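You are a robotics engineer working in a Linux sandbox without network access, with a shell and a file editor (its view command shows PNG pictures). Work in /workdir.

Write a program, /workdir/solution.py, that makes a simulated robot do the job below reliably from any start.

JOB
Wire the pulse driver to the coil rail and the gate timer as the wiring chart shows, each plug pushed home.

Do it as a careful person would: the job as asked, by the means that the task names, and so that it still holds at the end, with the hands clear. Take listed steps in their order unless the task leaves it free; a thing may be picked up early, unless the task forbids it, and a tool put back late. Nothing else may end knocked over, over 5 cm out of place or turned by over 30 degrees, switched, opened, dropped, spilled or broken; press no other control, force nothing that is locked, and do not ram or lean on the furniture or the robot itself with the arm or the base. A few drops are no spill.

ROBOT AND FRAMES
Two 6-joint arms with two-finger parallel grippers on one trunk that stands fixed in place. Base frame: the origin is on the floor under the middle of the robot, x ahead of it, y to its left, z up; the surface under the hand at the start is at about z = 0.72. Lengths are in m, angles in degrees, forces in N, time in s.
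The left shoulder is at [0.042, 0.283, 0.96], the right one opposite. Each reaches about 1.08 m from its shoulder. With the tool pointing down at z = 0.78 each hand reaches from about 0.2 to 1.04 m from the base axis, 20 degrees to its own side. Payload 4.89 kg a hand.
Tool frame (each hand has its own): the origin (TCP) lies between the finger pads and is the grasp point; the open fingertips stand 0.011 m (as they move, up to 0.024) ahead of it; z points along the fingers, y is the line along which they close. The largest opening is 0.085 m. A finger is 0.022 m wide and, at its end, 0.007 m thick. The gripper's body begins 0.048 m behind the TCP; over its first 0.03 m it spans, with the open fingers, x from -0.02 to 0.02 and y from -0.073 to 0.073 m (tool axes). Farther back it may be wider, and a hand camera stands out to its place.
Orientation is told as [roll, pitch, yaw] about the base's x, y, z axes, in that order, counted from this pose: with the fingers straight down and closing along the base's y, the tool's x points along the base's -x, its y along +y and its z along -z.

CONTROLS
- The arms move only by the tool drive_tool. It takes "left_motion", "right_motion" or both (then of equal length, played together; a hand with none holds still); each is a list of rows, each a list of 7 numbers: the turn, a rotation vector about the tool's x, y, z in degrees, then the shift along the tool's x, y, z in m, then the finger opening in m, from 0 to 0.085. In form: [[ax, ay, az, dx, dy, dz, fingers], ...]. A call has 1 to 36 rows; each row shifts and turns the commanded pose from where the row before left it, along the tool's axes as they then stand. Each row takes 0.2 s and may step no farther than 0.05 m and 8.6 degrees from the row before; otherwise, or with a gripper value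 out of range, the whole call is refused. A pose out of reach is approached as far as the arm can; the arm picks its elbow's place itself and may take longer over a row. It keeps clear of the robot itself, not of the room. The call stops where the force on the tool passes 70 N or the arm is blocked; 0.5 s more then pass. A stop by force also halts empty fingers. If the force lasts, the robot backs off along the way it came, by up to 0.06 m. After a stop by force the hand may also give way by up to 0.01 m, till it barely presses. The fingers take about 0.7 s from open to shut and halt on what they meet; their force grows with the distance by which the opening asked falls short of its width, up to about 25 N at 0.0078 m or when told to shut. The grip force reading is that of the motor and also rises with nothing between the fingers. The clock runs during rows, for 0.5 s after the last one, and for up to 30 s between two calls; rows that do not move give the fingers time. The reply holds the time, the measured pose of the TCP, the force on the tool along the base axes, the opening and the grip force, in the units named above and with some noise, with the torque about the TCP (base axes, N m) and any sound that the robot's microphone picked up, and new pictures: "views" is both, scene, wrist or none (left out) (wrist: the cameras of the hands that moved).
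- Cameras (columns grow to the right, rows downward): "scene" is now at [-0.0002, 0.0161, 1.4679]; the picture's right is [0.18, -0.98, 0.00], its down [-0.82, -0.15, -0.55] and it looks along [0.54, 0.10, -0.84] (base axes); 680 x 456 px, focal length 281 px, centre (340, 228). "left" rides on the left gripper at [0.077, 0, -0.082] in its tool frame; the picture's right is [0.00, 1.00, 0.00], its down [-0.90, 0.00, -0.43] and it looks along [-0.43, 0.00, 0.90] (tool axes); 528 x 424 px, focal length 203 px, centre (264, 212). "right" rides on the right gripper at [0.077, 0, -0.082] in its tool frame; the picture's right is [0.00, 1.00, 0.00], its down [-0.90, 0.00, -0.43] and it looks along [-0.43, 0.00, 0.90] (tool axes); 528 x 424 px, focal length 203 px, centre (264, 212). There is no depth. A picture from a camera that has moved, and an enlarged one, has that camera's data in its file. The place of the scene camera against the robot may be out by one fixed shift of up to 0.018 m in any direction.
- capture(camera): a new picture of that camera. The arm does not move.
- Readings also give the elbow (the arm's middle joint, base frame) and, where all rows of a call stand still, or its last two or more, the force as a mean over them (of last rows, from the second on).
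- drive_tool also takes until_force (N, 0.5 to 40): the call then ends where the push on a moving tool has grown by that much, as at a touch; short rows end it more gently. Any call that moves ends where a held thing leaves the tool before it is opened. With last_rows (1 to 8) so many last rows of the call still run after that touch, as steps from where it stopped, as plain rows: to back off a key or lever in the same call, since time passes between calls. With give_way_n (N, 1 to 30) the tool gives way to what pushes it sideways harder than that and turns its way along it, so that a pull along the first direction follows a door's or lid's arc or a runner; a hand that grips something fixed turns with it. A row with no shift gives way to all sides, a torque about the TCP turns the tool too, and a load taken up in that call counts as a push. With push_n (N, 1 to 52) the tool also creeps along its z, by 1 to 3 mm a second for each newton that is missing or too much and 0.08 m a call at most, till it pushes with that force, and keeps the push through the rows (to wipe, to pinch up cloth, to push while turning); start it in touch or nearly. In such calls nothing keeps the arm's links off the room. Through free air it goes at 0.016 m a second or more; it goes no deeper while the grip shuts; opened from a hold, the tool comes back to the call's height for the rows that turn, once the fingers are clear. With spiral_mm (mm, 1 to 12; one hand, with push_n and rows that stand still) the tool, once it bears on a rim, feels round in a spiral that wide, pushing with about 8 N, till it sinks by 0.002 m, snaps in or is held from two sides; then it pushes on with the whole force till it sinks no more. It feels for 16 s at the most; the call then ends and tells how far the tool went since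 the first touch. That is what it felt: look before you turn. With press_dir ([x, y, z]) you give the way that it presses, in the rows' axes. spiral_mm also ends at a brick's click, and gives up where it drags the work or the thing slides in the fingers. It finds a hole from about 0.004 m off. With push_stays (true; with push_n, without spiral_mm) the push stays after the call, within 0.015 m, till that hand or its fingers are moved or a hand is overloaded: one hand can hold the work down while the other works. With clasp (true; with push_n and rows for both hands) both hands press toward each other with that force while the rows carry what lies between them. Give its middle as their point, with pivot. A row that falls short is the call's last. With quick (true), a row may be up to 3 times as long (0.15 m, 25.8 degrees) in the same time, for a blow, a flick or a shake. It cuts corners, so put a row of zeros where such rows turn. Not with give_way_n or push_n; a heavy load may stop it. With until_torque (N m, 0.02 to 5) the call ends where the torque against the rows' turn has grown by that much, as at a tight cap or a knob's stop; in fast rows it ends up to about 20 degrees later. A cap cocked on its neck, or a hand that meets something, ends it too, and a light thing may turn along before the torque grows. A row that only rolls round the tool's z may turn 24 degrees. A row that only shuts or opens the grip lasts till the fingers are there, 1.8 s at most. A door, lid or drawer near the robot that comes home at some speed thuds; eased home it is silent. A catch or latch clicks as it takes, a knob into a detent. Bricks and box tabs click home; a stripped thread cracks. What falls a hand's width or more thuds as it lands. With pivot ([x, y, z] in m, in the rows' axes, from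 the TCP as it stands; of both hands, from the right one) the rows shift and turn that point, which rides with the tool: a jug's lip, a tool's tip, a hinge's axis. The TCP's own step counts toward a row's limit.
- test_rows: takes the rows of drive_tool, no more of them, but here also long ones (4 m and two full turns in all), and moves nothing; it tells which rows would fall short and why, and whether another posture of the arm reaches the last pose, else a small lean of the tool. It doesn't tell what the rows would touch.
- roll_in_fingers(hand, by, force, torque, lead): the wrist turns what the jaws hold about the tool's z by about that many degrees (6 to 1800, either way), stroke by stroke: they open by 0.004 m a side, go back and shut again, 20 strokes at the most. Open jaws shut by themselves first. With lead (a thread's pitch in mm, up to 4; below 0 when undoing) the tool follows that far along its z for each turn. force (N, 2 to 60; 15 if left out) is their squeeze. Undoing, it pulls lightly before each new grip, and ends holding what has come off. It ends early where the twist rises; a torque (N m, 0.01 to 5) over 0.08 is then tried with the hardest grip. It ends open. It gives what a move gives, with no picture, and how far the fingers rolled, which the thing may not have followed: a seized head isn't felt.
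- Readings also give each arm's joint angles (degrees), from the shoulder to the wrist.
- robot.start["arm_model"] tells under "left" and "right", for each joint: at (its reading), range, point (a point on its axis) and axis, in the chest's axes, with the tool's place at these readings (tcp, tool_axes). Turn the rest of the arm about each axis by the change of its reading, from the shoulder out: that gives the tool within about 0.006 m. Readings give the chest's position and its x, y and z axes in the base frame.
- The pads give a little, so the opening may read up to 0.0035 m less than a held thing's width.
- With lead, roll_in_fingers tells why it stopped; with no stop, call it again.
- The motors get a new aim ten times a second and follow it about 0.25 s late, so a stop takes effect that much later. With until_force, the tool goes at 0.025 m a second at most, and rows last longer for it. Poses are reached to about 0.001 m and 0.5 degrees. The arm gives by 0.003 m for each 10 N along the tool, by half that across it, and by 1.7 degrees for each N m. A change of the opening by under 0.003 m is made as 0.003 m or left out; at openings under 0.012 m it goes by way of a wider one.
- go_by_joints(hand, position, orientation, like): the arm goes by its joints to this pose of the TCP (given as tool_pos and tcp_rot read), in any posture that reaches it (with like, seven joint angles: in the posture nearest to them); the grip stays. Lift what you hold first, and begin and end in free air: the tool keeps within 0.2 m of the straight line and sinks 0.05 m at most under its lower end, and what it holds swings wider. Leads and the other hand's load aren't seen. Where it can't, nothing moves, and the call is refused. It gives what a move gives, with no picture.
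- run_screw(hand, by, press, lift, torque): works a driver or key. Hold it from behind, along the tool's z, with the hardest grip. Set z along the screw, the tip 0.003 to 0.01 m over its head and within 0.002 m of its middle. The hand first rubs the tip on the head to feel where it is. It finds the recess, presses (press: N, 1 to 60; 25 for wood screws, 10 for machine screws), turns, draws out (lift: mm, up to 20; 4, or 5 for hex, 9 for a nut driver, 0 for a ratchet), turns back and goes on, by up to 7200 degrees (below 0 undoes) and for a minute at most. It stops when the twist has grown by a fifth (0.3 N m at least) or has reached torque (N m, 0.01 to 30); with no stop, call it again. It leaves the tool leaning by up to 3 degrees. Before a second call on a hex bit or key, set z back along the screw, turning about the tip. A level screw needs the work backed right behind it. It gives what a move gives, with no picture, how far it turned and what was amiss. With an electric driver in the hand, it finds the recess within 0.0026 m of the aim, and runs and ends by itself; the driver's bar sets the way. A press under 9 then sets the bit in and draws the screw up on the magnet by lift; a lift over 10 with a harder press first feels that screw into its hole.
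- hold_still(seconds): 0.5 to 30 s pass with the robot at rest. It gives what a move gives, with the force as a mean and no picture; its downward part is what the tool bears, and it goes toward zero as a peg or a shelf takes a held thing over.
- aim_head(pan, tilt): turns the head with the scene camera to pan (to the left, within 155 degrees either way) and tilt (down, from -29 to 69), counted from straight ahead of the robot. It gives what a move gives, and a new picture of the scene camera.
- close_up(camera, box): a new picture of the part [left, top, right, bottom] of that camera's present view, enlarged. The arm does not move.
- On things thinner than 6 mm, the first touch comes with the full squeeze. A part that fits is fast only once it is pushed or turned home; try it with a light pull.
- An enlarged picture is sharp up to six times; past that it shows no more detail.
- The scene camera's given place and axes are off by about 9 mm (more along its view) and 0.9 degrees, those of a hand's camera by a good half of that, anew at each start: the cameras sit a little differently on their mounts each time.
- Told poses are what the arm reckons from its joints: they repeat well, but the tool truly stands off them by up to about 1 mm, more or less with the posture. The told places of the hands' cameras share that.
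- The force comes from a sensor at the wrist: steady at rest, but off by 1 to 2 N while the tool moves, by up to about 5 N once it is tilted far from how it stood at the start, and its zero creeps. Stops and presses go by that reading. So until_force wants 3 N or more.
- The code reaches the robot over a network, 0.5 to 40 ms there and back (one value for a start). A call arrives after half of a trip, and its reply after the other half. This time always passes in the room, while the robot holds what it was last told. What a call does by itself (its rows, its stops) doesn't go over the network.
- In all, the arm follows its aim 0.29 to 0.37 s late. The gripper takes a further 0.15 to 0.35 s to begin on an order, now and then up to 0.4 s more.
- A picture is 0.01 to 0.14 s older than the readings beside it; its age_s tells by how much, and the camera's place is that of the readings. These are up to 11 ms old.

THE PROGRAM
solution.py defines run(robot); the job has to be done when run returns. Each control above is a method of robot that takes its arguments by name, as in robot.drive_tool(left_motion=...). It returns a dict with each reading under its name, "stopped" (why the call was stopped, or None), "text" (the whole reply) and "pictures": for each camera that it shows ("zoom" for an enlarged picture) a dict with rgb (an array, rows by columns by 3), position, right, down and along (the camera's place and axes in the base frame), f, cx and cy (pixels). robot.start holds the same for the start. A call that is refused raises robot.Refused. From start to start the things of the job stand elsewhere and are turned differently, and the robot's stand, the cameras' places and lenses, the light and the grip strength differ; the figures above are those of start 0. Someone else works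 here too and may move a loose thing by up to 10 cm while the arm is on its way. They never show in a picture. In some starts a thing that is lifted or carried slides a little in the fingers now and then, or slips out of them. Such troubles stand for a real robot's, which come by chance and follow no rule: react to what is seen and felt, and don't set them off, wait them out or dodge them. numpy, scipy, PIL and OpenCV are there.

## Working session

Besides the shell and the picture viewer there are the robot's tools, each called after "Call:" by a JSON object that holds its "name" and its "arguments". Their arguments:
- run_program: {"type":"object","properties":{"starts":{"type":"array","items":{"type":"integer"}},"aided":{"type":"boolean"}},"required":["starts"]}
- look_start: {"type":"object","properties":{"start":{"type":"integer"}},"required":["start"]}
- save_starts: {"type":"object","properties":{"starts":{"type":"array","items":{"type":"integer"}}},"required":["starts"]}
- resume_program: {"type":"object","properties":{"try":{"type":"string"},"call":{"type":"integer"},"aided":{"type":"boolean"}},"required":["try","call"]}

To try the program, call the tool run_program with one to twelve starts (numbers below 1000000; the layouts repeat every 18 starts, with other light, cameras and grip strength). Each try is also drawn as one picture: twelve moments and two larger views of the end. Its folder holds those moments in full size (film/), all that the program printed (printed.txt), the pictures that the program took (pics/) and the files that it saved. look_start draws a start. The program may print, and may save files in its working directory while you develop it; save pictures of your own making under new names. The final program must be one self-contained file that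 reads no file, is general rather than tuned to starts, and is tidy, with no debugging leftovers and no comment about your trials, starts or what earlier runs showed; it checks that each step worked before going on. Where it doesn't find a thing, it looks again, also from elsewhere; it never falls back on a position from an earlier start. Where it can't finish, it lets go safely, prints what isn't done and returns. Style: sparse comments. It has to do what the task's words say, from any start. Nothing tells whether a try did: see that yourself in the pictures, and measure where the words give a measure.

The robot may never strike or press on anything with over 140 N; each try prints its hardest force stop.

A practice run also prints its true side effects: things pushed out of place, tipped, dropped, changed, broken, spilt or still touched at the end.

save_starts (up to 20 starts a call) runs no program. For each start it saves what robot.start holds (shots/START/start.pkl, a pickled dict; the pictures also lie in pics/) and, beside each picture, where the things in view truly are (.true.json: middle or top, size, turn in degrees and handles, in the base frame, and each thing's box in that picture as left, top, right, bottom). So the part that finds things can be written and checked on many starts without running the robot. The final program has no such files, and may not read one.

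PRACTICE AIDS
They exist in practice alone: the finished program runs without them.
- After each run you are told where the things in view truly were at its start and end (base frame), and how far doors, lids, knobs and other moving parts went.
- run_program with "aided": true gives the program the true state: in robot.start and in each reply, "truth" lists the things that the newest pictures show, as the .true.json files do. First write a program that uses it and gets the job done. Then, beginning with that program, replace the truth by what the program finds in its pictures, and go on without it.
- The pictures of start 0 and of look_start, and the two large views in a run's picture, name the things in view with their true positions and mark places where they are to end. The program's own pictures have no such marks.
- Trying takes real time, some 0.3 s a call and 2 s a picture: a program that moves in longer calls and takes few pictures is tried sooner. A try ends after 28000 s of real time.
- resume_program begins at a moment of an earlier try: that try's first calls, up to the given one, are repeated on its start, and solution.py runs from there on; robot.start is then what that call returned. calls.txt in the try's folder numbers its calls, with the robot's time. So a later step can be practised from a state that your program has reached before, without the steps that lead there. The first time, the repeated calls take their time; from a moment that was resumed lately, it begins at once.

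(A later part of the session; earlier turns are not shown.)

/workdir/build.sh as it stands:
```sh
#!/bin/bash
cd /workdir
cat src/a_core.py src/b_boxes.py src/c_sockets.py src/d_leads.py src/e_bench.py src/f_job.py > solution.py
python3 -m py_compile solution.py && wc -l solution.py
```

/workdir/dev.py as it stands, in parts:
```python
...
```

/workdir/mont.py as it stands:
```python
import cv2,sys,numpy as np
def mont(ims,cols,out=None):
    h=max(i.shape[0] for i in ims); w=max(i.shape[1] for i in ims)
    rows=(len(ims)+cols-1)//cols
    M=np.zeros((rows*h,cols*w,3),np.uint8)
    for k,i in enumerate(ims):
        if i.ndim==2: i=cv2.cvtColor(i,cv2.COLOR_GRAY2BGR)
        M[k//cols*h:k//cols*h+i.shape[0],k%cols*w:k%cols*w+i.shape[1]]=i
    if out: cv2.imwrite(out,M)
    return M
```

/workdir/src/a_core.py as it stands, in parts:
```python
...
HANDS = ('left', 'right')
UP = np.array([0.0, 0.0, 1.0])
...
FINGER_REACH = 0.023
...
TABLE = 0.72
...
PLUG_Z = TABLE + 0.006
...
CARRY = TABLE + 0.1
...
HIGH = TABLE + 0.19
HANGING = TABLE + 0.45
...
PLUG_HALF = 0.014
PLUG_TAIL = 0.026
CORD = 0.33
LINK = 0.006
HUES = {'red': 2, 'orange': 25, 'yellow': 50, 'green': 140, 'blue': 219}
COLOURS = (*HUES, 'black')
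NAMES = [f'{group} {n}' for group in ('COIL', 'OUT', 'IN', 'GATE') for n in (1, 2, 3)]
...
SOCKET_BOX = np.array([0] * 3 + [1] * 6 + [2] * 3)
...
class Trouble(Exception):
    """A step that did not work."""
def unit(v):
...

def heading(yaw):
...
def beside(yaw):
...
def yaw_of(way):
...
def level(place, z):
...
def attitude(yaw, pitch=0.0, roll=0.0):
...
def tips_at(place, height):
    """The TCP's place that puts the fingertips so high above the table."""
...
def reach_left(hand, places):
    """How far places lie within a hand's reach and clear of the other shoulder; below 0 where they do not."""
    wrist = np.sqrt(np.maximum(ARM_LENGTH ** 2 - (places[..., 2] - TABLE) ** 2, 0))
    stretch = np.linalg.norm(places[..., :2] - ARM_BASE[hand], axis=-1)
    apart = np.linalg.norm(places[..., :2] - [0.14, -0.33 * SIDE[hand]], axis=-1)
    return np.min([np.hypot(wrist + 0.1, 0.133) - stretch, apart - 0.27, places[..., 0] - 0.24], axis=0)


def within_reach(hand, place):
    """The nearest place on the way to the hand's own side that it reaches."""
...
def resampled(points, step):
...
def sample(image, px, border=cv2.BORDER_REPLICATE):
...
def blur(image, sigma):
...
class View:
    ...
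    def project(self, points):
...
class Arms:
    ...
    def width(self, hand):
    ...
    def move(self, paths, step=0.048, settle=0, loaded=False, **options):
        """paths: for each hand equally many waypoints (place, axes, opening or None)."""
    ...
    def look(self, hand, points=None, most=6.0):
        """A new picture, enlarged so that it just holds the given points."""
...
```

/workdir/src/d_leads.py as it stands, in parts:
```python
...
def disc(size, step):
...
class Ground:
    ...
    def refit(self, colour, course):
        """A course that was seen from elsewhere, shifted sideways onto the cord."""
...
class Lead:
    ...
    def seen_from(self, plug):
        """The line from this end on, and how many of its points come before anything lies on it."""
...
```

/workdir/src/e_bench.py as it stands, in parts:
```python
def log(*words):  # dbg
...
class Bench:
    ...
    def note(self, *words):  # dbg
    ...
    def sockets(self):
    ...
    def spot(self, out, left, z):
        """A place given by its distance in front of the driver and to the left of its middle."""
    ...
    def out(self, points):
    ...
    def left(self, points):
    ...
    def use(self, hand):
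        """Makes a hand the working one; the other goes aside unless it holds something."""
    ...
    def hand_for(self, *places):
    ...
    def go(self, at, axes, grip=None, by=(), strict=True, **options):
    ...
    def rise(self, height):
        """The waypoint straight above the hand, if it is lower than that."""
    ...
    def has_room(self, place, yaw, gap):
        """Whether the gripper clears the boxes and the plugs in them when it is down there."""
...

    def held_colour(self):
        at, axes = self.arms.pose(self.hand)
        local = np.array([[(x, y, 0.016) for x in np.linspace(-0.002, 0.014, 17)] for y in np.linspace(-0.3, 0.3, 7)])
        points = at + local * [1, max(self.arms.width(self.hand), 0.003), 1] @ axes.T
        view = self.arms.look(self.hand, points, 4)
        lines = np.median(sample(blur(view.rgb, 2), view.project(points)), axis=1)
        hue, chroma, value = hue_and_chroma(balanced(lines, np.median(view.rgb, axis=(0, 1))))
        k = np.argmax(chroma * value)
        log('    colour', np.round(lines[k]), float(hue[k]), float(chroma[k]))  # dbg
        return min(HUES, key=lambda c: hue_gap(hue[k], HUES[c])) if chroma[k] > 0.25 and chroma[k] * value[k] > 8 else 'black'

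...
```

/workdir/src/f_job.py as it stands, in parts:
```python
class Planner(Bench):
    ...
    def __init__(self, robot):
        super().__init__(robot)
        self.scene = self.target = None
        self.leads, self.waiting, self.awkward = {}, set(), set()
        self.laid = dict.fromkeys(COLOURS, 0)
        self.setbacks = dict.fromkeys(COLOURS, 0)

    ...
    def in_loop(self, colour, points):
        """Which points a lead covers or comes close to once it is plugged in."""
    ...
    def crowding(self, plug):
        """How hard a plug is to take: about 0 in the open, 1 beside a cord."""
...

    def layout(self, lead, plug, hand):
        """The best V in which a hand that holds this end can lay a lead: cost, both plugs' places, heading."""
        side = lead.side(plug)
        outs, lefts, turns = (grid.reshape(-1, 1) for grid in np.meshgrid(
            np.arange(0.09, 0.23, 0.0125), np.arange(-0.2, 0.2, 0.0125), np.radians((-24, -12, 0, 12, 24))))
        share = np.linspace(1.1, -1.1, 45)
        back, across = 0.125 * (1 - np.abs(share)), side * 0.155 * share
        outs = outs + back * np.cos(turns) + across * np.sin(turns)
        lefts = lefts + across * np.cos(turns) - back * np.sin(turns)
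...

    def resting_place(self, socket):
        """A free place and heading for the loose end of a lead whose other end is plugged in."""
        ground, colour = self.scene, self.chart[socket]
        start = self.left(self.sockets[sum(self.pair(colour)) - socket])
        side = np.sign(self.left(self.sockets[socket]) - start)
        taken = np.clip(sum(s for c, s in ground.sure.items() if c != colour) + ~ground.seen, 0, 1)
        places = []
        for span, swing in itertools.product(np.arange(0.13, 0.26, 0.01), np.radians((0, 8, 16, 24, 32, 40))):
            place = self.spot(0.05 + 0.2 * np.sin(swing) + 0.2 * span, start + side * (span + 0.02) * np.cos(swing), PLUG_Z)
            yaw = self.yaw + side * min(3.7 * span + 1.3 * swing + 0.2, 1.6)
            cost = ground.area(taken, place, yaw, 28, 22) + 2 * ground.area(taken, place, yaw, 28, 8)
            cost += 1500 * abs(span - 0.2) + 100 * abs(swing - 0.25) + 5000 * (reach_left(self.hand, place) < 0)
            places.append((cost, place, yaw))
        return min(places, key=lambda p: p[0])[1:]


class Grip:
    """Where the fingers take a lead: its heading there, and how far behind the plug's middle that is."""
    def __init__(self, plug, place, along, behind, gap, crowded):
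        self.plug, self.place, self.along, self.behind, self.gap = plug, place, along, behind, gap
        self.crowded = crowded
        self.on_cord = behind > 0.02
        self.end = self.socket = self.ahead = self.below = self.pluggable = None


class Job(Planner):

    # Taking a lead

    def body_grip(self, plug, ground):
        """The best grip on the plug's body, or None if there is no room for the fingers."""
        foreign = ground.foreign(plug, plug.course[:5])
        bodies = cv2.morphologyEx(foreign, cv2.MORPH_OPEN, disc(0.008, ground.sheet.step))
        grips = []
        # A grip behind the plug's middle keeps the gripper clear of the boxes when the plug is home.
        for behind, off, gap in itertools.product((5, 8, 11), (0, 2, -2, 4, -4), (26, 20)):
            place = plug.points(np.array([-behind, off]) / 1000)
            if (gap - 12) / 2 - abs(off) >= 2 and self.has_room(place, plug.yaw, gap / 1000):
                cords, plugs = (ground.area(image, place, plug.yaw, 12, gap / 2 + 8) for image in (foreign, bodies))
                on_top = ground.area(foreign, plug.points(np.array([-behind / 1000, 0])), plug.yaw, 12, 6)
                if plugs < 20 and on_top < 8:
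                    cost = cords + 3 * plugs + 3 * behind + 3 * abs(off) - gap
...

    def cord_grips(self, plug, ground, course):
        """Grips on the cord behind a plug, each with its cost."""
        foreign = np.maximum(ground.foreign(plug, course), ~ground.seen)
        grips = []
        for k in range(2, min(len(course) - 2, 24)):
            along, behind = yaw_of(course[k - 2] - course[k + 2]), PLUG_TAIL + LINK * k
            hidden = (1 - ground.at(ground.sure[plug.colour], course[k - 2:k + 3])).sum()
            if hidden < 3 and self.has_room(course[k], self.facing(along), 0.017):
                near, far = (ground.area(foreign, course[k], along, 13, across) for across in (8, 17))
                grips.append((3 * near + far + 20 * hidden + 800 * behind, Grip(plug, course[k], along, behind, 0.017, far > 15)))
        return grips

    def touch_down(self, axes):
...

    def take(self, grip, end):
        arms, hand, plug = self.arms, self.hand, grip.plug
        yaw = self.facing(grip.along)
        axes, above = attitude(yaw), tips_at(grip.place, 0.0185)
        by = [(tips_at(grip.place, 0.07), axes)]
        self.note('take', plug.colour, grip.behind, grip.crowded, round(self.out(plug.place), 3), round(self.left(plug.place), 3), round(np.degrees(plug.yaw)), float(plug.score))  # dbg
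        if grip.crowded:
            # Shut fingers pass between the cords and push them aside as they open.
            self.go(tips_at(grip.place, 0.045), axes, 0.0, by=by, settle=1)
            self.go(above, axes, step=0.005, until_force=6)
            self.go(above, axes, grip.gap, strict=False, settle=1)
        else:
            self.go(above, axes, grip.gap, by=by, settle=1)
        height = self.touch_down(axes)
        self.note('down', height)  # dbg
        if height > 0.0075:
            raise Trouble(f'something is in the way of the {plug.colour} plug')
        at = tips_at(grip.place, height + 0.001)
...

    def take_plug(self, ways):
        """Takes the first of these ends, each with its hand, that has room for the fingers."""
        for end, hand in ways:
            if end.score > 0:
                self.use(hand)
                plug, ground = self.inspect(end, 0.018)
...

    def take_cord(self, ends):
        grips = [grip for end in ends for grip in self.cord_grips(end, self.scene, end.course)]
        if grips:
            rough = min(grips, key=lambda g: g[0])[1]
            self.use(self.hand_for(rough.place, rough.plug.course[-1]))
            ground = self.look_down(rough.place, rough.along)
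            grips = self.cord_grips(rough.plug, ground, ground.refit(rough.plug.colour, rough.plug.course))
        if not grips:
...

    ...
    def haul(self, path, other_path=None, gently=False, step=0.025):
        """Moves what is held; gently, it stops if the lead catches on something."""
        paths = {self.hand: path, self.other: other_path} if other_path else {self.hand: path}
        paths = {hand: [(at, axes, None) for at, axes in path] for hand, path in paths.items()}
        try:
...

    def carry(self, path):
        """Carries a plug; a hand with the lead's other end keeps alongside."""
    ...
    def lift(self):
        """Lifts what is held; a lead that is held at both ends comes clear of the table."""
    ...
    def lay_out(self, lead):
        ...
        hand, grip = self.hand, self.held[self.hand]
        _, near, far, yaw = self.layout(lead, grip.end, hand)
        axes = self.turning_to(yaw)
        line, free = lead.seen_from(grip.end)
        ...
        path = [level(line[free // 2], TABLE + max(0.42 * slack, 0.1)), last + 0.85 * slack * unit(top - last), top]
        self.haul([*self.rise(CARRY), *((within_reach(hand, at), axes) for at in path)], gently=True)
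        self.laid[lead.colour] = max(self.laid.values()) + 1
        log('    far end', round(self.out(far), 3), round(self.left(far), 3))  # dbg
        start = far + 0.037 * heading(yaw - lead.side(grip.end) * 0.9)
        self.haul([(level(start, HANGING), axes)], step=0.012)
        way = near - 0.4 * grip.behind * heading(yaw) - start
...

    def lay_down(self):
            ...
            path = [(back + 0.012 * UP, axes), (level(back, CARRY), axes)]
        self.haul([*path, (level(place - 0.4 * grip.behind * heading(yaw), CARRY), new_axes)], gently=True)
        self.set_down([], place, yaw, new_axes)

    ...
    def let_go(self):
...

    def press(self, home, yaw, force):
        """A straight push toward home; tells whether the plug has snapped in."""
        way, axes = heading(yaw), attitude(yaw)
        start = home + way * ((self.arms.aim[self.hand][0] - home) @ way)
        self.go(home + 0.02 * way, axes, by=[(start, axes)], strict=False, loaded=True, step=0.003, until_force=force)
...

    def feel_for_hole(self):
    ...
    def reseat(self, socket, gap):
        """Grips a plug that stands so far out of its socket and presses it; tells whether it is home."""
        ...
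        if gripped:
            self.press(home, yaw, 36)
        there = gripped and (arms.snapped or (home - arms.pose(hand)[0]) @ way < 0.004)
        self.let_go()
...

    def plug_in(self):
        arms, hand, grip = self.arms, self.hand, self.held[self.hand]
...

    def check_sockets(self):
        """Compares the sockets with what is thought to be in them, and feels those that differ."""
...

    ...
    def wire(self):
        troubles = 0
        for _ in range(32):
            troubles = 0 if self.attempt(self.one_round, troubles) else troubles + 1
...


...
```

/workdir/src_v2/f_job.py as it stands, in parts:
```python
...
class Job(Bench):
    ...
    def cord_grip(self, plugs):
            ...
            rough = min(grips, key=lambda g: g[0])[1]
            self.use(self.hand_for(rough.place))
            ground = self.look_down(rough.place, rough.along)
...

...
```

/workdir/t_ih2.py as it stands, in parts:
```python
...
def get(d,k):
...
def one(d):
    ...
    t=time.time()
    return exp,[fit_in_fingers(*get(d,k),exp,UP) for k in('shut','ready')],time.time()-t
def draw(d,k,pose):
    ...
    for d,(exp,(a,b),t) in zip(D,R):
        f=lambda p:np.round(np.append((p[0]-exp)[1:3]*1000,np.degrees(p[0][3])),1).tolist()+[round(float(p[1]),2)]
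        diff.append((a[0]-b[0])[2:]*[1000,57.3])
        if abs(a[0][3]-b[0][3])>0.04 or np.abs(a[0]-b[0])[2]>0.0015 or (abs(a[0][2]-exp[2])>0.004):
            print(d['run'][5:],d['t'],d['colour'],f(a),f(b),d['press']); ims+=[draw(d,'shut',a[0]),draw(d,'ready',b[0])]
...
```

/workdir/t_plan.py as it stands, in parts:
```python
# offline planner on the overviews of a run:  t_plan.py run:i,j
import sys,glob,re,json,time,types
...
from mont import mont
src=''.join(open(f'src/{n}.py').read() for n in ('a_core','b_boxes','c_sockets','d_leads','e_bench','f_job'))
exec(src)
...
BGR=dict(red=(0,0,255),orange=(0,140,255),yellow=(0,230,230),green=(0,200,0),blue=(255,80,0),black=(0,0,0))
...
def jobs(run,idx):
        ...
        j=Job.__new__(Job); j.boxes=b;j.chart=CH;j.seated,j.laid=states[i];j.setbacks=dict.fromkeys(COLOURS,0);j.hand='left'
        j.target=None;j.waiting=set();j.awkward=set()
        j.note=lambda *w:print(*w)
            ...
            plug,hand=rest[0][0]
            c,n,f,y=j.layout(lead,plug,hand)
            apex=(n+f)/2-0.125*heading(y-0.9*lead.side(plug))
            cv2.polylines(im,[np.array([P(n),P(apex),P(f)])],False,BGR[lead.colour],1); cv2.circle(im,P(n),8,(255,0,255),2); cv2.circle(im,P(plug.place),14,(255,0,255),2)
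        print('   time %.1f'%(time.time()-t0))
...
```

```bash
cd /workdir && grep -A1 'ready' runs/011_start7/log.txt | awk '$1>495 && $1<530' | cut -c1-130; cat > src/d2_held.py <<'EOF'


def plug_edges():
    """The edges of a plug seen from behind and above, as lines of points (along, across, up), and their weights."""
    def rim(along, radius, first, last):
        angles = np.radians(np.linspace(first, last, 5))
        return np.column_stack([along + 0 * angles, radius * np.sin(angles), radius * np.cos(angles)])

    def flank(first, last):
        return np.linspace((*first, 0), (*last, 0), 5)

    edges = np.array([rim(13.8, 5.6, 0, 25), rim(13.8, 5.6, 25, 55), rim(-12.9, 5.6, 0, 30), rim(-12.9, 5.6, 30, 60),
                      rim(-14, 4.2, 0, 60), rim(-24.1, 3, 0, 60), rim(-24.1, 3, 90, 135), flank((-17, 3.8), (-24, 3)),
                      flank((13, 5.55), (4, 5.55)), flank((0, 5.55), (-13, 5.55))]) / 1000
    return np.concatenate([edges, edges * [1, -1, 1]]), np.tile([5, 5, 5, 5, 3, 4, 5, 6, 6, 6], 2) / 100


def fit_in_fingers(view, at, axes, expected, on_table=False):
    """A held plug's middle in the tool's axes, and how far its pin dips."""
    edges, weights = plug_edges()
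    along, across, up = np.moveaxis(edges, -1, 0)
    image, pose = np.log(view.rgb + 12), expected
    x, _, z = unit(expected[:3] + (at - view.at) @ axes)
    ways = np.array([[z / 1000, 0, -x / 1000, 0], [0, 0.001, 0, 0], [x / 1000, 0, z / 1000, 0], [0, 0, 0, np.radians(1)]])
    for sigma, steps, counts in ((0.35, (0.5, 0.5, 0, 2), (15, 2, 0, 10)), (0.2, (0.25, 0.25, 2, 1.2), (2, 1, 4, 4)),
                                 (0.15, (0.1, 0.1, 0.5, 0.5), (2, 2, 2, 2))):
        sigma *= view.f / 130
        slopes = [sigma / 8 * cv2.Sobel(blur(image, sigma), cv2.CV_32F, dx, 1 - dx) for dx in (1, 0)]
        poses = pose + np.array(list(itertools.product(*(s * np.arange(-n, n + 1) for s, n in zip(steps, counts))))) @ ways
        x, y, z, dip = poses.T[..., None, None]
        local = np.stack([x - along * np.cos(dip) - up * np.sin(dip), y + across, z + along * np.sin(dip) - up * np.cos(dip)], -1)
        px = view.project(at + local @ axes.T)
        middles, runs = (px[:, :, 1:] + px[:, :, :-1]) / 2, unit(np.diff(px, axis=2))
        right, down = (sample(slope, middles.reshape(len(px), -1, 2)).reshape(*runs.shape[:-1], 3) for slope in slopes)
        strength = np.linalg.norm((right * runs[..., 1:] - down * runs[..., :1]).mean(2), axis=-1)
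        off = poses - expected
        # A tilted plug rests on one of its rims.
        off[:, 2] += on_table * PLUG_HALF * np.abs(np.sin(poses[:, 3]))
        scores = strength / (strength + 0.08) @ weights - np.sqrt(np.abs(off[:, :3:2])).sum(1) * K - 0.1 * np.abs(off[:, 3])
        pose = poses[scores.argmax()]
    return pose, scores.max()
K = 0.6
EOF
python3 - <<'EOF'
s=open('t_ih2.py').read()
s=s.replace("return exp,[fit_in_fingers(*get(d,k),exp,UP) for k in('shut','ready')],time.time()-t","a=fit_in_fingers(*get(d,'shut'),exp,True)\n    return exp,[a,fit_in_fingers(*get(d,'ready'),a[0])],time.time()-t")
s=s.replace("(p[0]-exp)[1:3]*1000","(p[0]-exp)[:3]*1000").replace("(abs(a[0][2]-exp[2])>0.004)","abs(a[0][2]-exp[2]+0.014*abs(a[0][3]))>0.0015 or abs(a[0][0]-exp[0])>0.0015")
open('t_ih2.py','w').write(s)
EOF
python3 t_ih2.py
```

```text
 521.9 ready GATE 3 [ 0.2604 -0.0337 -0.6477] 0.0186 0.0188 | r [0.4438, -0.4109, 0.7718] [0.2, -0.1, 0.0] [-0.8, 0.4, 0.9] 0.012 
 525.1 press 22 [ 2.9604  0.1833 -0.9477] | r [0.4685, -0.4107, 0.7715] [0.0, 0.5, -0.1] [1.9, -0.5, -2.6] 0.012 27.9 stopped in r
011_start10 278.1 orange [2.2, 1.0, -2.1, 8.6, 0.62] [2.2, 0.6, -2.1, 6.1, 0.69] [(6, True)]
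011_start3 290.8 green [0.1, 0.9, -0.5, 0.5, 0.59] [0.1, 0.9, -0.5, -3.0, 0.66] [(-1, True)]
011_start3 435.8 black [-0.0, 0.4, -0.6, 1.8, 0.67] [-0.1, 1.0, 1.2, -0.1, 0.67] [(-14, False), (7, False)]
011_start4 80.1 yellow [-0.1, -0.6, -0.1, 0.5, 0.69] [-0.3, -0.7, -1.6, 0.3, 0.71] [(-1, True)]
011_start4 201.7 black [0.2, -0.8, 0.2, 0.0, 0.7] [0.3, -0.6, -0.4, -2.5, 0.72] [(1, True)]
011_start7 353.5 green [1.5, -0.9, -0.7, 2.4, 0.63] [1.5, -0.2, -0.7, 2.4, 0.73] [(3, True)]
011_start7 473.4 black [-9.4, -0.0, -0.2, -0.4, 0.51] [-9.5, -0.0, -0.3, -0.4, 0.7] [(0, True)]
013_start3 652.8 orange [-1.4, 1.0, -7.5, -0.2, 0.54] [1.5, 0.6, -8.9, 2.0, 0.62] [(-13, False), (2, True)]
013_start4 343.6 black [2.1, -1.4, -2.8, 11.2, 0.67] [2.1, -0.7, -2.8, 10.7, 0.72] [(-11, False), (-4, False)]
013_start5 326.4 red [0.0, -0.8, 0.0, 0.7, 0.52] [-0.0, -0.1, -2.1, 5.2, 0.66] [(-2, False), (5, True)]
013_start5 337.5 red [0.0, 0.8, -5.0, -2.9, 0.67] [0.1, -0.5, -5.6, -2.9, 0.67] [(-7, False), (9, False)]
013_start5 834.4 blue [0.2, 0.5, -1.8, 6.7, 0.61] [1.0, -0.6, -1.8, 3.7, 0.65] [(3, True)]
013_start5 876.4 black [3.3, 0.8, -1.2, 4.9, 0.69] [4.0, -0.5, -1.3, 4.9, 0.73] [(4, True)]
013_start6 320.1 blue [2.0, -0.5, -3.6, 10.4, 0.57] [2.1, -0.4, -3.5, 10.4, 0.65] [(-4, False), (4, True)]
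013_start6 489.3 black [2.7, 0.2, -1.0, 4.2, 0.71] [2.6, -0.5, -1.7, 4.2, 0.71] [(2, True)]
013_start8 556.3 black [3.2, 0.9, -1.2, 5.2, 0.71] [3.2, 0.3, -1.2, 5.2, 0.71] [(-3, False), (5, True)]
013_start9 327.6 red [1.0, 1.2, -2.4, -9.6, 0.55] [0.3, 0.9, -2.3, -3.4, 0.72] [(1, True)]
132
[ 0.13  0.12 -0.19  0.27  0.65  0.14  0.12 -0.28  0.14  0.7 ]
[0.36 0.67 0.29 0.62 0.04 0.49 0.64 0.4  0.79 0.02]
[-0.9  -1.5  -1.3  -1.2   0.55 -1.   -1.   -1.4  -2.7   0.64]
[1.2  1.2  0.6  2.5  0.76 2.   1.2  0.8  3.   0.75]
0.22874903678894043
[0.38970234 0.90971434]
```

```bash
cd /workdir && cp -r src src_v3 && python3 - <<'EOF'
import re
def sub(path,pairs):
    s=open(path).read()
    for a,b in pairs:
        assert s.count(a)==1,(path,a,s.count(a))
        s=s.replace(a,b)
    open(path,'w').write(s)
sub('src/d2_held.py',[("np.sqrt(np.abs(off[:, :3:2])).sum(1) * K - 0.1","0.6 * np.sqrt(np.abs(off[:, [0, 2]])).sum(1) - 0.1"),("K = 0.6\n","")])
sub('build.sh',[("src/d_leads.py","src/d_leads.py src/d2_held.py")])
sub('t_plan.py',[("'d_leads',","'d_leads','d2_held',"),("j.target=None;","j.target=None;j.layouts=[];j.missed=[];"),
 ("c,n,f,y=j.layout(lead,plug,hand)\n            apex=(n+f)/2-0.125*heading(y-0.9*lead.side(plug))\n            cv2.polylines(im,[np.array([P(n),P(apex),P(f)])],False,BGR[lead.colour],1)",
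  "c,_,n,y=j.layout(lead,plug,[hand])\n            cv2.polylines(im,[np.array([P(q) for q in laid_line(sh_,n,y,lead.side(plug))]) for sh_ in LAID_SHAPES],False,BGR[lead.colour],1)")])
sub('src/a_core.py',[
("""    \"\"\"How far places lie within a hand's reach and clear of the other shoulder; below 0 where they do not.\"\"\"""",
 """    \"\"\"How far places lie within a hand's reach and clear of both shoulders; below 0 where they do not.\"\"\""""),
("    return np.min([np.hypot(wrist + 0.1, 0.133) - stretch, apart - 0.27, places[..., 0] - 0.24], axis=0)",
 "    folded = np.interp(places[..., 2] - TABLE, (0.025, 0.08, 0.18), (0.295, 0.28, 0.235))\n"
 "    return np.min([np.hypot(wrist + 0.1, 0.133) - stretch, stretch - folded, apart - 0.27, places[..., 0] - 0.24], axis=0)"),
])
sub('src/e_bench.py',[
("""    def held_colour(self):
        at, axes = self.arms.pose(self.hand)
        local = np.array([[(x, y, 0.016) for x in np.linspace(-0.002, 0.014, 17)] for y in np.linspace(-0.3, 0.3, 7)])
        points = at + local * [1, max(self.arms.width(self.hand), 0.003), 1] @ axes.T
        view = self.arms.look(self.hand, points, 4)
""","""    def look_at_fingers(self):
        at, axes = self.arms.pose(self.hand)
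        return self.arms.look(self.hand, at + np.array([(0.025, 0, 0.018), (-0.025, 0, 0.005)]) @ axes.T, 4)

    def held_colour(self, view):
        at, axes = self.arms.pose(self.hand)
        local = np.array([[(x, y, 0.016) for x in np.linspace(-0.002, 0.014, 17)] for y in np.linspace(-0.3, 0.3, 7)])
        points = at + local * [1, max(self.arms.width(self.hand), 0.003), 1] @ axes.T
"""),
])
s=open('src/f_job.py').read()
a=s.index("    def layout(self"); b=s.index("    def resting_place")
s=s[:a]+'''    def clutter(self, lead, lines):
        """How much each of these lines would be in the way if the lead lay along it."""
        cost, clearance = np.zeros(len(lines)), np.full(lines.shape[:2], 0.04)
        for colour, other in self.leads.items():
            if other is not lead:
                distance = other.distance(lines)
                clearance = np.minimum(clearance, distance)
                weight = 8 if colour in (self.target, *self.waiting) else 1 if other.ends else 0.1
                cost += weight * np.clip((0.03 - distance.min(1)) / 0.025, 0, 1)
                if other.ends:
                    inside = np.mean([self.in_loop(colour, lines + shift * heading(self.yaw)).any(1)
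                                      for shift in (0, 0.01, 0.02)], axis=0)
                    cost += (8 if colour == self.target else 1) * inside
        return cost + 250 * np.maximum(0.024 - clearance[:, :5].min(1), 0) + 1.2 * (1 - clearance[:, -5:].min(1) / 0.04)

    def layout(self, lead, plug, hands):
        """The best way to lay a lead out by this end: its cost, the hand, and that end's place and heading."""
        side, front = lead.side(plug), self.front[1]
        grid = list(itertools.product(np.arange(0.07, front - 0.055, 0.0125), np.arange(0.3, -0.06, -0.0125) * side))
        places = np.array([self.spot(out, left, PLUG_Z) for out, left in grid])
        yaws = self.yaw + side * SPLAY + np.radians((-24, -12, 0, 12, 24))
        lines, swung = (np.concatenate([laid_line(shape, places[:, None], yaw, side) for yaw in yaws]) for shape in LAID_SHAPES)
        near, far, yaws = np.tile(places, (len(yaws), 1)), lines[:, -3], np.repeat(yaws, len(places))
        twisted = 0.45 if self.laid[lead.colour] else 0.1
        cost = (1 - twisted) * self.clutter(lead, lines) + twisted * self.clutter(lead, swung)
        cost += 0.3 * np.abs(yaws - self.yaw - side * SPLAY) + 0.5 * np.linalg.norm(far - plug.place, axis=1)
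        overhang = np.maximum(self.out(lines).max(1) - front + 0.01, 0)
        cost += 20 * overhang + 600 * overhang ** 2
        seen = cv2.erode(self.scene.seen.astype(np.float32), disc(0.045, self.scene.sheet.step))
        cost += 50 * ((self.scene.at(seen, near) < 1) | (self.scene.at(seen, far) < 1) | (np.abs(self.left(far)) > 0.29)
                      | (self.out(far) < 0.1) | (self.out(far) > front - 0.07))
        ends = (near, far)[::side]
        cost += 1.5 * (np.minimum(reach_left('left', ends[0]), reach_left('right', ends[1])) < 0.02)
        cost += sum(4 * (np.linalg.norm(near - place, axis=1) < 0.03) for colour, place in self.layouts if colour == lead.colour)
        hanging = far + 0.04 * heading(self.yaw) + (HANGING - PLUG_Z) * UP
        costs = np.array([cost + 50 * (np.minimum(reach_left(hand, near) - 0.01, reach_left(hand, hanging)) < 0)
                          + 60 * (reach_left(hand, plug.place) < 0) + 0.05 * (hand != self.hand) for hand in hands])
        hand, best = np.unravel_index(costs.argmin(), costs.shape)
        return costs.min(), hands[hand], near[best], yaws[best]

    def ways_to_move(self, colours):
        """The lead that is best moved first, and its ends in order of ease, each with a hand."""
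        ways = []
        for colour in colours:
            lead = self.leads[colour]
            for plug in lead.ends:
                line, free = lead.seen_from(plug)
                cost, hand, _, _ = self.layout(lead, plug, HANDS)
                cost += self.crowding(plug) + 6 * (free < len(line)) + (len(line) - free) / 30 + self.setbacks[colour]
                ways.append((cost, lead, plug, hand))
        ways.sort(key=lambda way: way[0])
        log('    ways', [(round(float(c), 1), l.colour, l.side(p), h) for c, l, p, h in ways])  # dbg
        return ways[0][1], [(plug, hand) for _, lead, plug, hand in ways if lead is ways[0][1]]

'''+s[b:]
s='''

def laid_line(shape, place, yaw, side):
    """The line of a lead that is laid out in this shape, from the plug that is set down last."""
    facing = yaw - side * SPLAY
    points = resampled(shape, 0.009)
    return place - side * points[:, :1] * beside(facing) - points[:, 1:] * heading(facing)
'''+s
a=s.index("    def take(self"); b=s.index("    def take_plug")
s=s[:a]+'''    def shut(self, grip, at, axes):
        """Shuts the fingers and checks what they hold; gives the picture of it."""
        self.arms.move({self.hand: [(at, axes, None), (at, axes, 0.0)]})
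        self.note('shut')  # dbg
        view = self.look_at_fingers()
        least, most = (0.0012, 0.0095) if grip.on_cord else (0.0105, 0.014)
        if not least < self.arms.width(self.hand) < most or self.held_colour(view) != grip.plug.colour:
            raise Trouble(f'the {grip.plug.colour} plug was not gripped')
        return view

    def square_up(self, grip, view):
        """Finds how the plug sits in the fingers; grips it anew if the hand would meet the box before it is home."""
        at, axes = self.arms.pose(self.hand)
        yaw, expected = yaw_of(-axes[:, 0]), np.append((grip.plug.place - at) @ axes * [1, 0, 1], 0)
        grip.pose, score = fit_in_fingers(view, at, axes, expected, on_table=True)
        log('    pose', (grip.pose - expected) * [1000, 1000, 1000, 57.3], score)  # dbg
        x, _, z, dip = grip.pose
        if 0.04 * dip - x < 0.002:
            middle, axes = at + axes @ [x, 0, z], attitude(yaw, dip)
            at = middle - axes @ GRIP_POSE[:3]
            at[2] = max(at[2], TABLE + FINGER_REACH + 0.001 + 0.011 * abs(dip))
            self.go(*self.arms.aim[self.hand], 0.02, strict=False, settle=1)
            self.go(at, axes, strict=False, step=0.004, settle=1)
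            view = self.shut(grip, at, axes)
            at, axes = self.arms.pose(self.hand)
            grip.pose, score = fit_in_fingers(view, at, axes, np.append((middle - at) @ axes * [1, 0, 1], 0))
            log('    pose again', grip.pose * [1000, 1000, 1000, 57.3], score)  # dbg

    def take(self, grip, end):
        plug, yaw = grip.plug, self.facing(grip.along)
        axes, above = attitude(yaw), tips_at(grip.place, 0.0185)
        by = [(tips_at(grip.place, 0.07), axes)]
        self.note('take', plug.colour, grip.behind, grip.crowded, round(self.out(plug.place), 3), round(self.left(plug.place), 3), round(np.degrees(plug.yaw)), float(plug.score))  # dbg
        if grip.crowded and self.misses(grip.place) % 2 == 0:
            # Shut fingers pass between the cords and push them aside as they open.
            self.go(tips_at(grip.place, 0.045), axes, 0.0, by=by, settle=1)
            self.go(above, axes, step=0.005, until_force=6)
            self.go(above, axes, grip.gap, strict=False, settle=1)
        else:
            self.go(above, axes, grip.gap, by=by, settle=1)
        self.missed.append(grip.place)
        height = self.touch_down(axes)
        self.note('down', height)  # dbg
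        if height > 0.0075:
            raise Trouble(f'something is in the way of the {plug.colour} plug')
        view = self.shut(grip, tips_at(grip.place, height + 0.001), axes)
        grip.end, grip.pluggable = end, not grip.on_cord and np.cos(yaw - grip.along) > 0
        if grip.pluggable:
            self.square_up(grip, view)
        self.missed.pop()
        self.held[self.hand] = grip

'''+s[b:]
a=s.index("    def plug_in(self"); b=s.index("    def check_sockets")
s=s[:a]+'''    def home_pose(self, grip):
        """The hand's place and attitude that put the held plug level in its socket."""
        x, _, z, dip = grip.pose
        yaw = self.boxes[SOCKET_BOX[grip.socket], 3]
        axes, pin = attitude(yaw, -np.clip(dip, -0.05, 0.35)), PLUG_HALF + 0.006
        return self.sockets[grip.socket] + 0.006 * heading(yaw) - axes @ [x - pin * np.cos(dip), 0, z + pin * np.sin(dip)], axes

    def shifted(self, grip):
        """Looks how the plug sits in the fingers now; tells whether that has changed much."""
        before = grip.pose
        grip.pose, score = fit_in_fingers(self.look_at_fingers(), *self.arms.pose(self.hand), before)
        log('    shifted', (grip.pose - before) * [1000, 1000, 1000, 57.3], score)  # dbg
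        return np.linalg.norm((grip.pose - before)[:3]) > 0.003 or abs(grip.pose[3] - before[3]) > 0.14

    def plug_in(self):
        arms, hand, grip = self.arms, self.hand, self.held[self.hand]
        socket, grip.along = grip.socket, self.boxes[SOCKET_BOX[grip.socket], 3]
        way, (home, axes) = heading(grip.along), self.home_pose(grip)
        ready = home - 0.024 * way
        self.lift()
        first = level(ready - 0.08 * way, HIGH) if self.held[self.other] else level(ready - 0.03 * way, CARRY)
        self.carry([(first, axes), (level(ready - 0.005 * way, CARRY), axes), (ready, axes)])
        self.laid[grip.plug.colour] = max(self.laid.values()) + 1
        self.shifted(grip)
        home, axes = self.home_pose(grip)
        self.go(home - 0.02 * way, axes, strict=False, settle=1)
        self.note('ready', NAMES[socket], (arms.pose(hand)[0] - home) * 1000, PLUG_HALF - grip.pose[0], grip.pose[2])  # dbg

        def short():
            return (home - arms.pose(hand)[0]) @ way

        def here():
            return arms.pose(hand)[0] + short() * way

        arms.snapped = False
        if not self.press(home, axes, 22) and short() < 0.007:
            self.press(here(), axes, 36)
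        if not arms.snapped and short() > 0.004:
            self.look_at_fingers()  # dbg
            if not self.feel_for_hole() and short() < 0.009:
                self.press(here(), axes, 36)
        if not arms.snapped and (self.shifted(grip) or short() > 0.004):
            self.go(here() - 0.03 * way, axes, strict=False, step=0.005)
            raise Trouble(f'the plug did not go into {NAMES[socket]}')
        self.let_go()
        if not arms.snapped and not self.reseat(socket, 0.002):
            raise Trouble(f'the plug is not home in {NAMES[socket]}')
        self.seated.add(socket)

'''+s[b:]
open('src/f_job.py','w').write(s)
sub('src/f_job.py',[
("        self.laid = dict.fromkeys(COLOURS, 0)\n","        self.layouts, self.missed = [], []\n        self.laid = dict.fromkeys(COLOURS, 0)\n"),
("self.end = self.socket = self.ahead = self.below = self.pluggable = None","self.end = self.socket = self.pose = self.pluggable = None"),
("    # Taking a lead\n\n","    # Taking a lead\n\n    def misses(self, place):\n        \"\"\"How often a grip has failed about there.\"\"\"\n        return sum(np.linalg.norm(place - other) < 0.015 for other in self.missed)\n\n"),
("    def cord_grips(self, plug, ground, course):","    def cord_grips(self, plug, ground, course, hands):"),
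("            if hidden < 3 and self.has_room(course[k], self.facing(along), 0.017):","            if hidden < 3 and self.has_room(course[k], self.facing(along), 0.017) and any(reach_left(h, course[k]) > 0 for h in hands):"),
("                grips.append((3 * near + far + 20 * hidden + 800 * behind, Grip(plug, course[k], along, behind, 0.017, far > 15)))",
 "                cost = 3 * near + far + 20 * hidden + 800 * behind + 80 * self.misses(course[k]) ** 2\n                grips.append((cost, Grip(plug, course[k], along, behind, 0.017, far > 15)))"),
("self.cord_grips(end, self.scene, end.course)]","self.cord_grips(end, self.scene, end.course, HANDS)]"),
("self.use(self.hand_for(rough.place, rough.plug.course[-1]))","self.use(self.hand_for(rough.place))"),
("ground.refit(rough.plug.colour, rough.plug.course))","ground.refit(rough.plug.colour, rough.plug.course), [self.hand])"),
("            if end.score > 0:\n","            if end.score > 0 and reach_left(hand, end.place) > 0:\n"),
("paths = {hand: [(at, axes, None) for at, axes in path] for hand, path in paths.items()}","paths = {hand: [(within_reach(hand, at), axes, None) for at, axes in path] for hand, path in paths.items()}"),
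("        _, near, far, yaw = self.layout(lead, grip.end, hand)\n","        _, _, near, yaw = self.layout(lead, grip.end, [hand])\n"),
("        self.haul([*self.rise(CARRY), *((within_reach(hand, at), axes) for at in path)], gently=True)\n","        self.haul([*self.rise(CARRY), *((at, axes) for at in path)], gently=True)\n"),
("""        log('    far end', round(self.out(far), 3), round(self.left(far), 3))  # dbg
        start = far + 0.037 * heading(yaw - lead.side(grip.end) * 0.9)
""","""        self.layouts.append((lead.colour, near))
        side = lead.side(grip.end)
        start = near - side * 0.31 * beside(yaw - side * SPLAY) + 0.037 * heading(yaw - side * SPLAY)
        far = near - side * 0.31 * beside(yaw - side * SPLAY)  # dbg
        log('    far end', round(self.out(far), 3), round(self.left(far), 3))  # dbg
"""),
("""    def press(self, home, yaw, force):
        \"\"\"A straight push toward home; tells whether the plug has snapped in.\"\"\"
        way, axes = heading(yaw), attitude(yaw)
""","""    def press(self, home, axes, force):
        \"\"\"A straight push toward home; tells whether the plug has snapped in.\"\"\"
        way = heading(yaw_of(-axes[:, 0]))
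"""),
("            self.press(home, yaw, 36)\n","            self.press(home, axes, 36)\n"),
("for _ in range(32):","for _ in range(45):"),
("place - 0.4 * grip.behind * heading(yaw), CARRY), new_axes)], gently=True)","place - 0.4 * grip.behind * heading(yaw), CARRY), new_axes)], gently=True)"),
("5000 * (reach_left(self.hand, place) < 0)","5000 * (reach_left(self.hand, place) < 0.01)"),
])
sub('src/a_core.py',[("CORD = 0.33\n","GRIP_POSE = np.array([-0.005, 0.0, 0.018])\nCORD = 0.33\n"),
("HUES = {","""SPLAY = 0.9
# A hanging lead settles in one of these shapes (along its chord, backward) when it is laid out.
LAID_SHAPES = np.array([
    [(-19, -15), (75, 62), (125, 113), (150, 120), (175, 80), (200, 45), (240, 18), (300, -8)],
    [(-19, -15), (70, 52), (120, 95), (150, 100), (175, 75), (195, 20), (225, -35), (265, -90)]]) / 1000
HUES = {""")])
sub('src/f_job.py',[("GRIP_POSE[:3]","GRIP_POSE")])
EOF
sed -i 's/GRIP_POSE/GRIPPED_AT/' src/a_core.py src/f_job.py; ./build.sh && python3 t_plan.py 013_start3:0,3,5 013_start7:0,10 013_start9:4,7 013_start8:0,6 2>&1 | cut -c1-200
```

```text
1617 solution.py
== 013_start3:0,3,5
    beneath {'blue': ['black']}
target yellow ['orange', 'red'] True
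    ways [(3.4, 'red', 1, 'right'), (3.6, 'red', -1, 'left'), (5.1, 'orange', -1, 'right'), (5.2, 'orange', 1, 'right')]
   time 2.4
== 013_start3:0,3,5
    beneath {'red': ['orange'], 'green': ['red', 'orange'], 'blue': ['red', 'orange'], 'black': ['red', 'orange', 'blue']}
target red ['orange'] False
    ways [(0.5, 'orange', 1, 'left'), (2.6, 'orange', -1, 'right')]
   time 1.7
== 013_start3:0,3,5
    beneath {'blue': ['black']}
target green ['black', 'blue'] True
    ways [(1.9, 'black', 1, 'left'), (1.9, 'black', -1, 'left'), (18.8, 'blue', -1, 'left'), (20.5, 'blue', 1, 'left')]
   time 1.9
== 013_start7:0,10
    beneath {'yellow': ['orange'], 'green': ['blue'], 'blue': ['green']}
target red ['orange', 'yellow'] True
    ways [(6.1, 'orange', -1, 'right'), (9.2, 'orange', 1, 'right'), (20.7, 'yellow', -1, 'right'), (22.4, 'yellow', 1, 'right')]
   time 2.1
== 013_start7:0,10
    beneath {'orange': ['red'], 'green': ['blue'], 'blue': ['orange', 'green'], 'black': ['red', 'orange']}
target red [] True
   time 0.5
== 013_start9:4,7
    vetoed orange yellow [77 78 79 80 81 82 83 84 85]
    beneath {'green': ['red'], 'blue': ['red']}
target red ['orange'] True
    ways [(1.3, 'orange', 1, 'left'), (3.4, 'orange', -1, 'left')]
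   time 1.6
== 013_start9:4,7
    vetoed orange yellow [349 351 352 353 355 356 357 358 359 360 361 362 363 364 365 366]
    beneath {}
target blue ['orange'] True
    ways [(2.2, 'orange', 1, 'right'), (7.6, 'orange', -1, 'left')]
   time 1.3
== 013_start8:0,6
    beneath {'red': ['orange'], 'orange': ['red']}
target yellow ['orange', 'red'] True
    ways [(13.8, 'orange', 1, 'left'), (17.7, 'red', -1, 'right'), (18.0, 'red', 1, 'right'), (21.3, 'orange', -1, 'right')]
   time 2.0
== 013_start8:0,6
    beneath {'black': ['orange']}
target orange ['black', 'orange'] True
    ways [(0.4, 'orange', 1, 'left'), (0.5, 'orange', -1, 'right'), (15.6, 'black', 1, 'left'), (16.4, 'black', -1, 'left')]
   time 1.7
```

View /workdir/v/a.png

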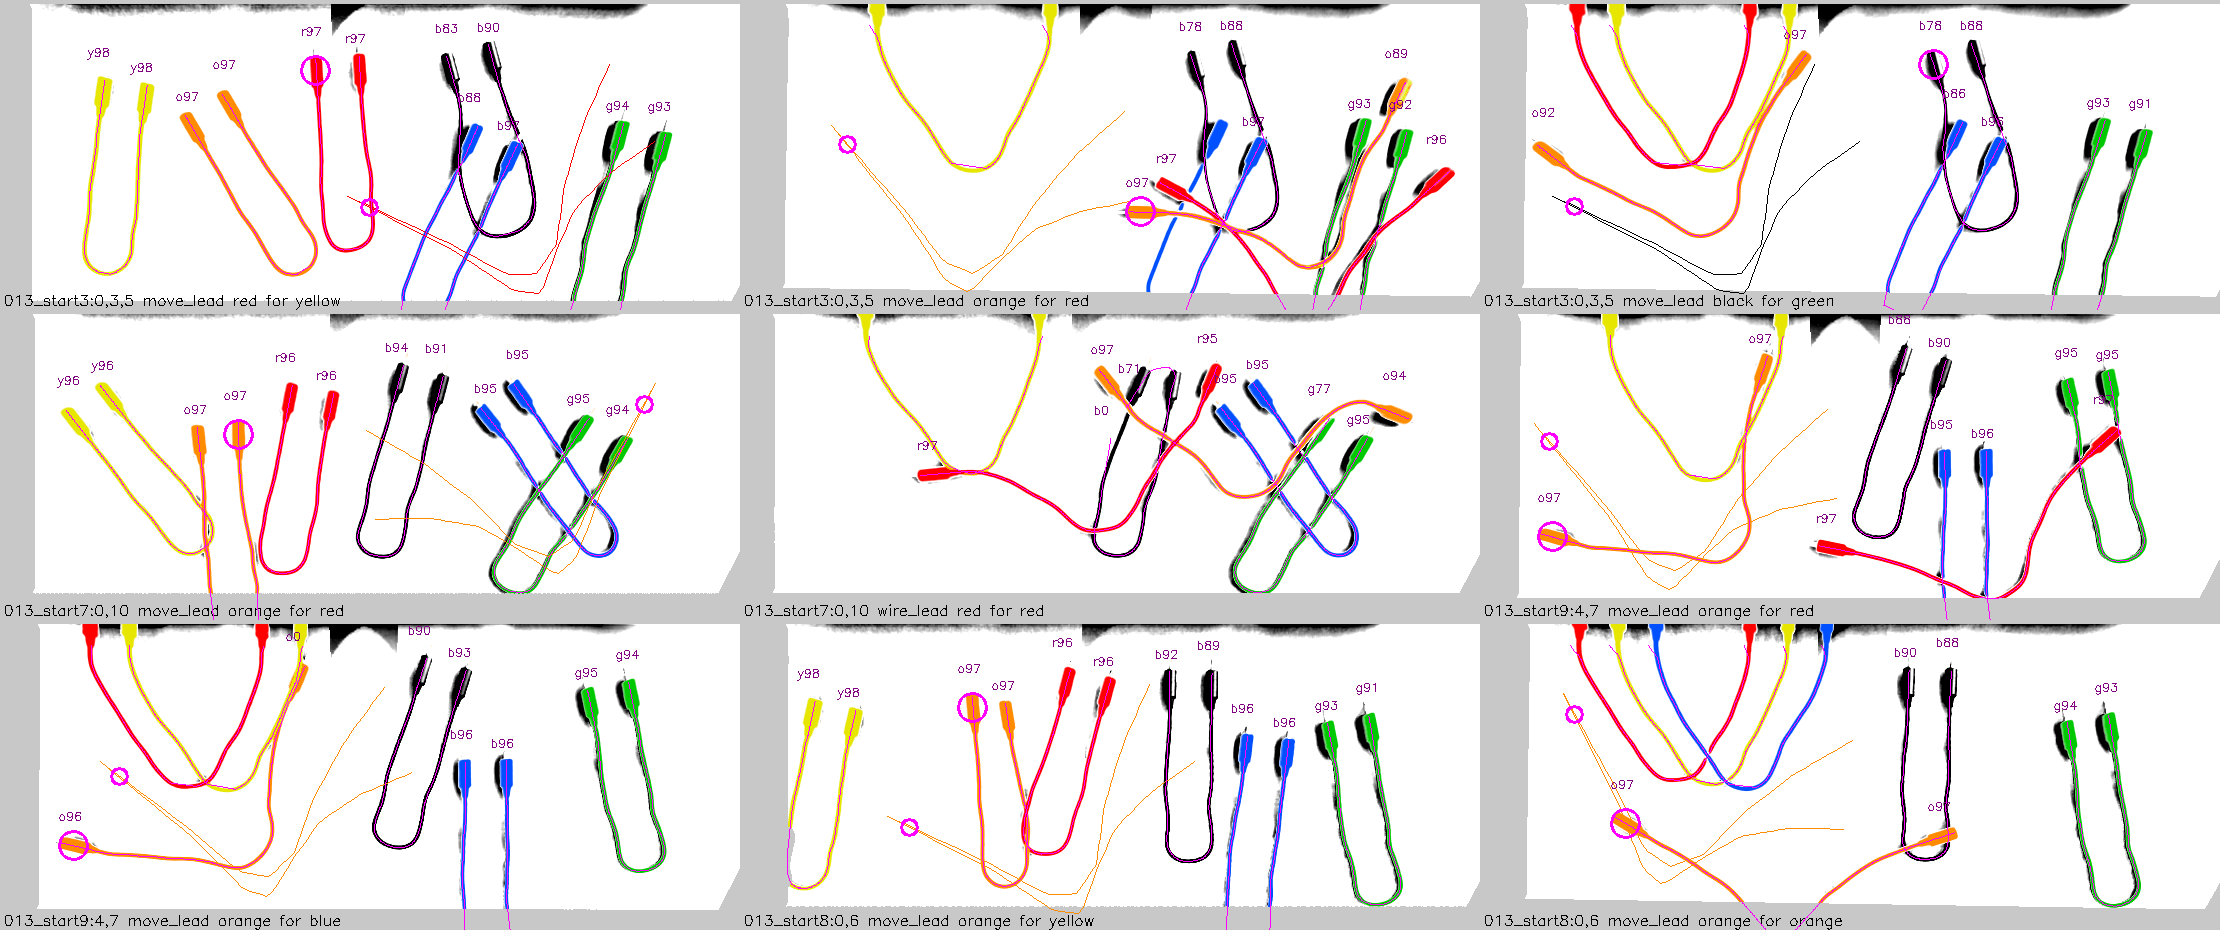

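```bash
cd /workdir; ls; cat build.sh; wc -l src/* solution.py
```

```text
__pycache__
base.py
build.sh
cal006.pkl
dev.py
ds.pkl
ds.py
exp
ih.pkl
ih.py
lg.py
mont.py
ov.py
pic.py
pics
runs
shots
solution.py
src
src_v1
src_v2
src_v3
start0
t_blk.py
t_cal.py
t_ch.py
t_col.py
t_dep.py
t_ih0.py
t_ih1.py
t_ih2.py
t_ih3.py
t_ov.py
t_plan.py
t_plug.py
t_rough.py
t_v.py
t_x.py
t_z.py
v
v.pkl
vw.py
#!/bin/bash
cd /workdir
cat src/a_core.py src/b_boxes.py src/c_sockets.py src/d_leads.py src/d2_held.py src/e_bench.py src/f_job.py > solution.py
python3 -m py_compile solution.py && wc -l solution.py
   293 src/a_core.py
    31 src/b_boxes.py
   104 src/c_sockets.py
    41 src/d2_held.py
   281 src/d_leads.py
   271 src/e_bench.py
   596 src/f_job.py
    26 src/x_gather.py
  1617 solution.py
  3260 total
```

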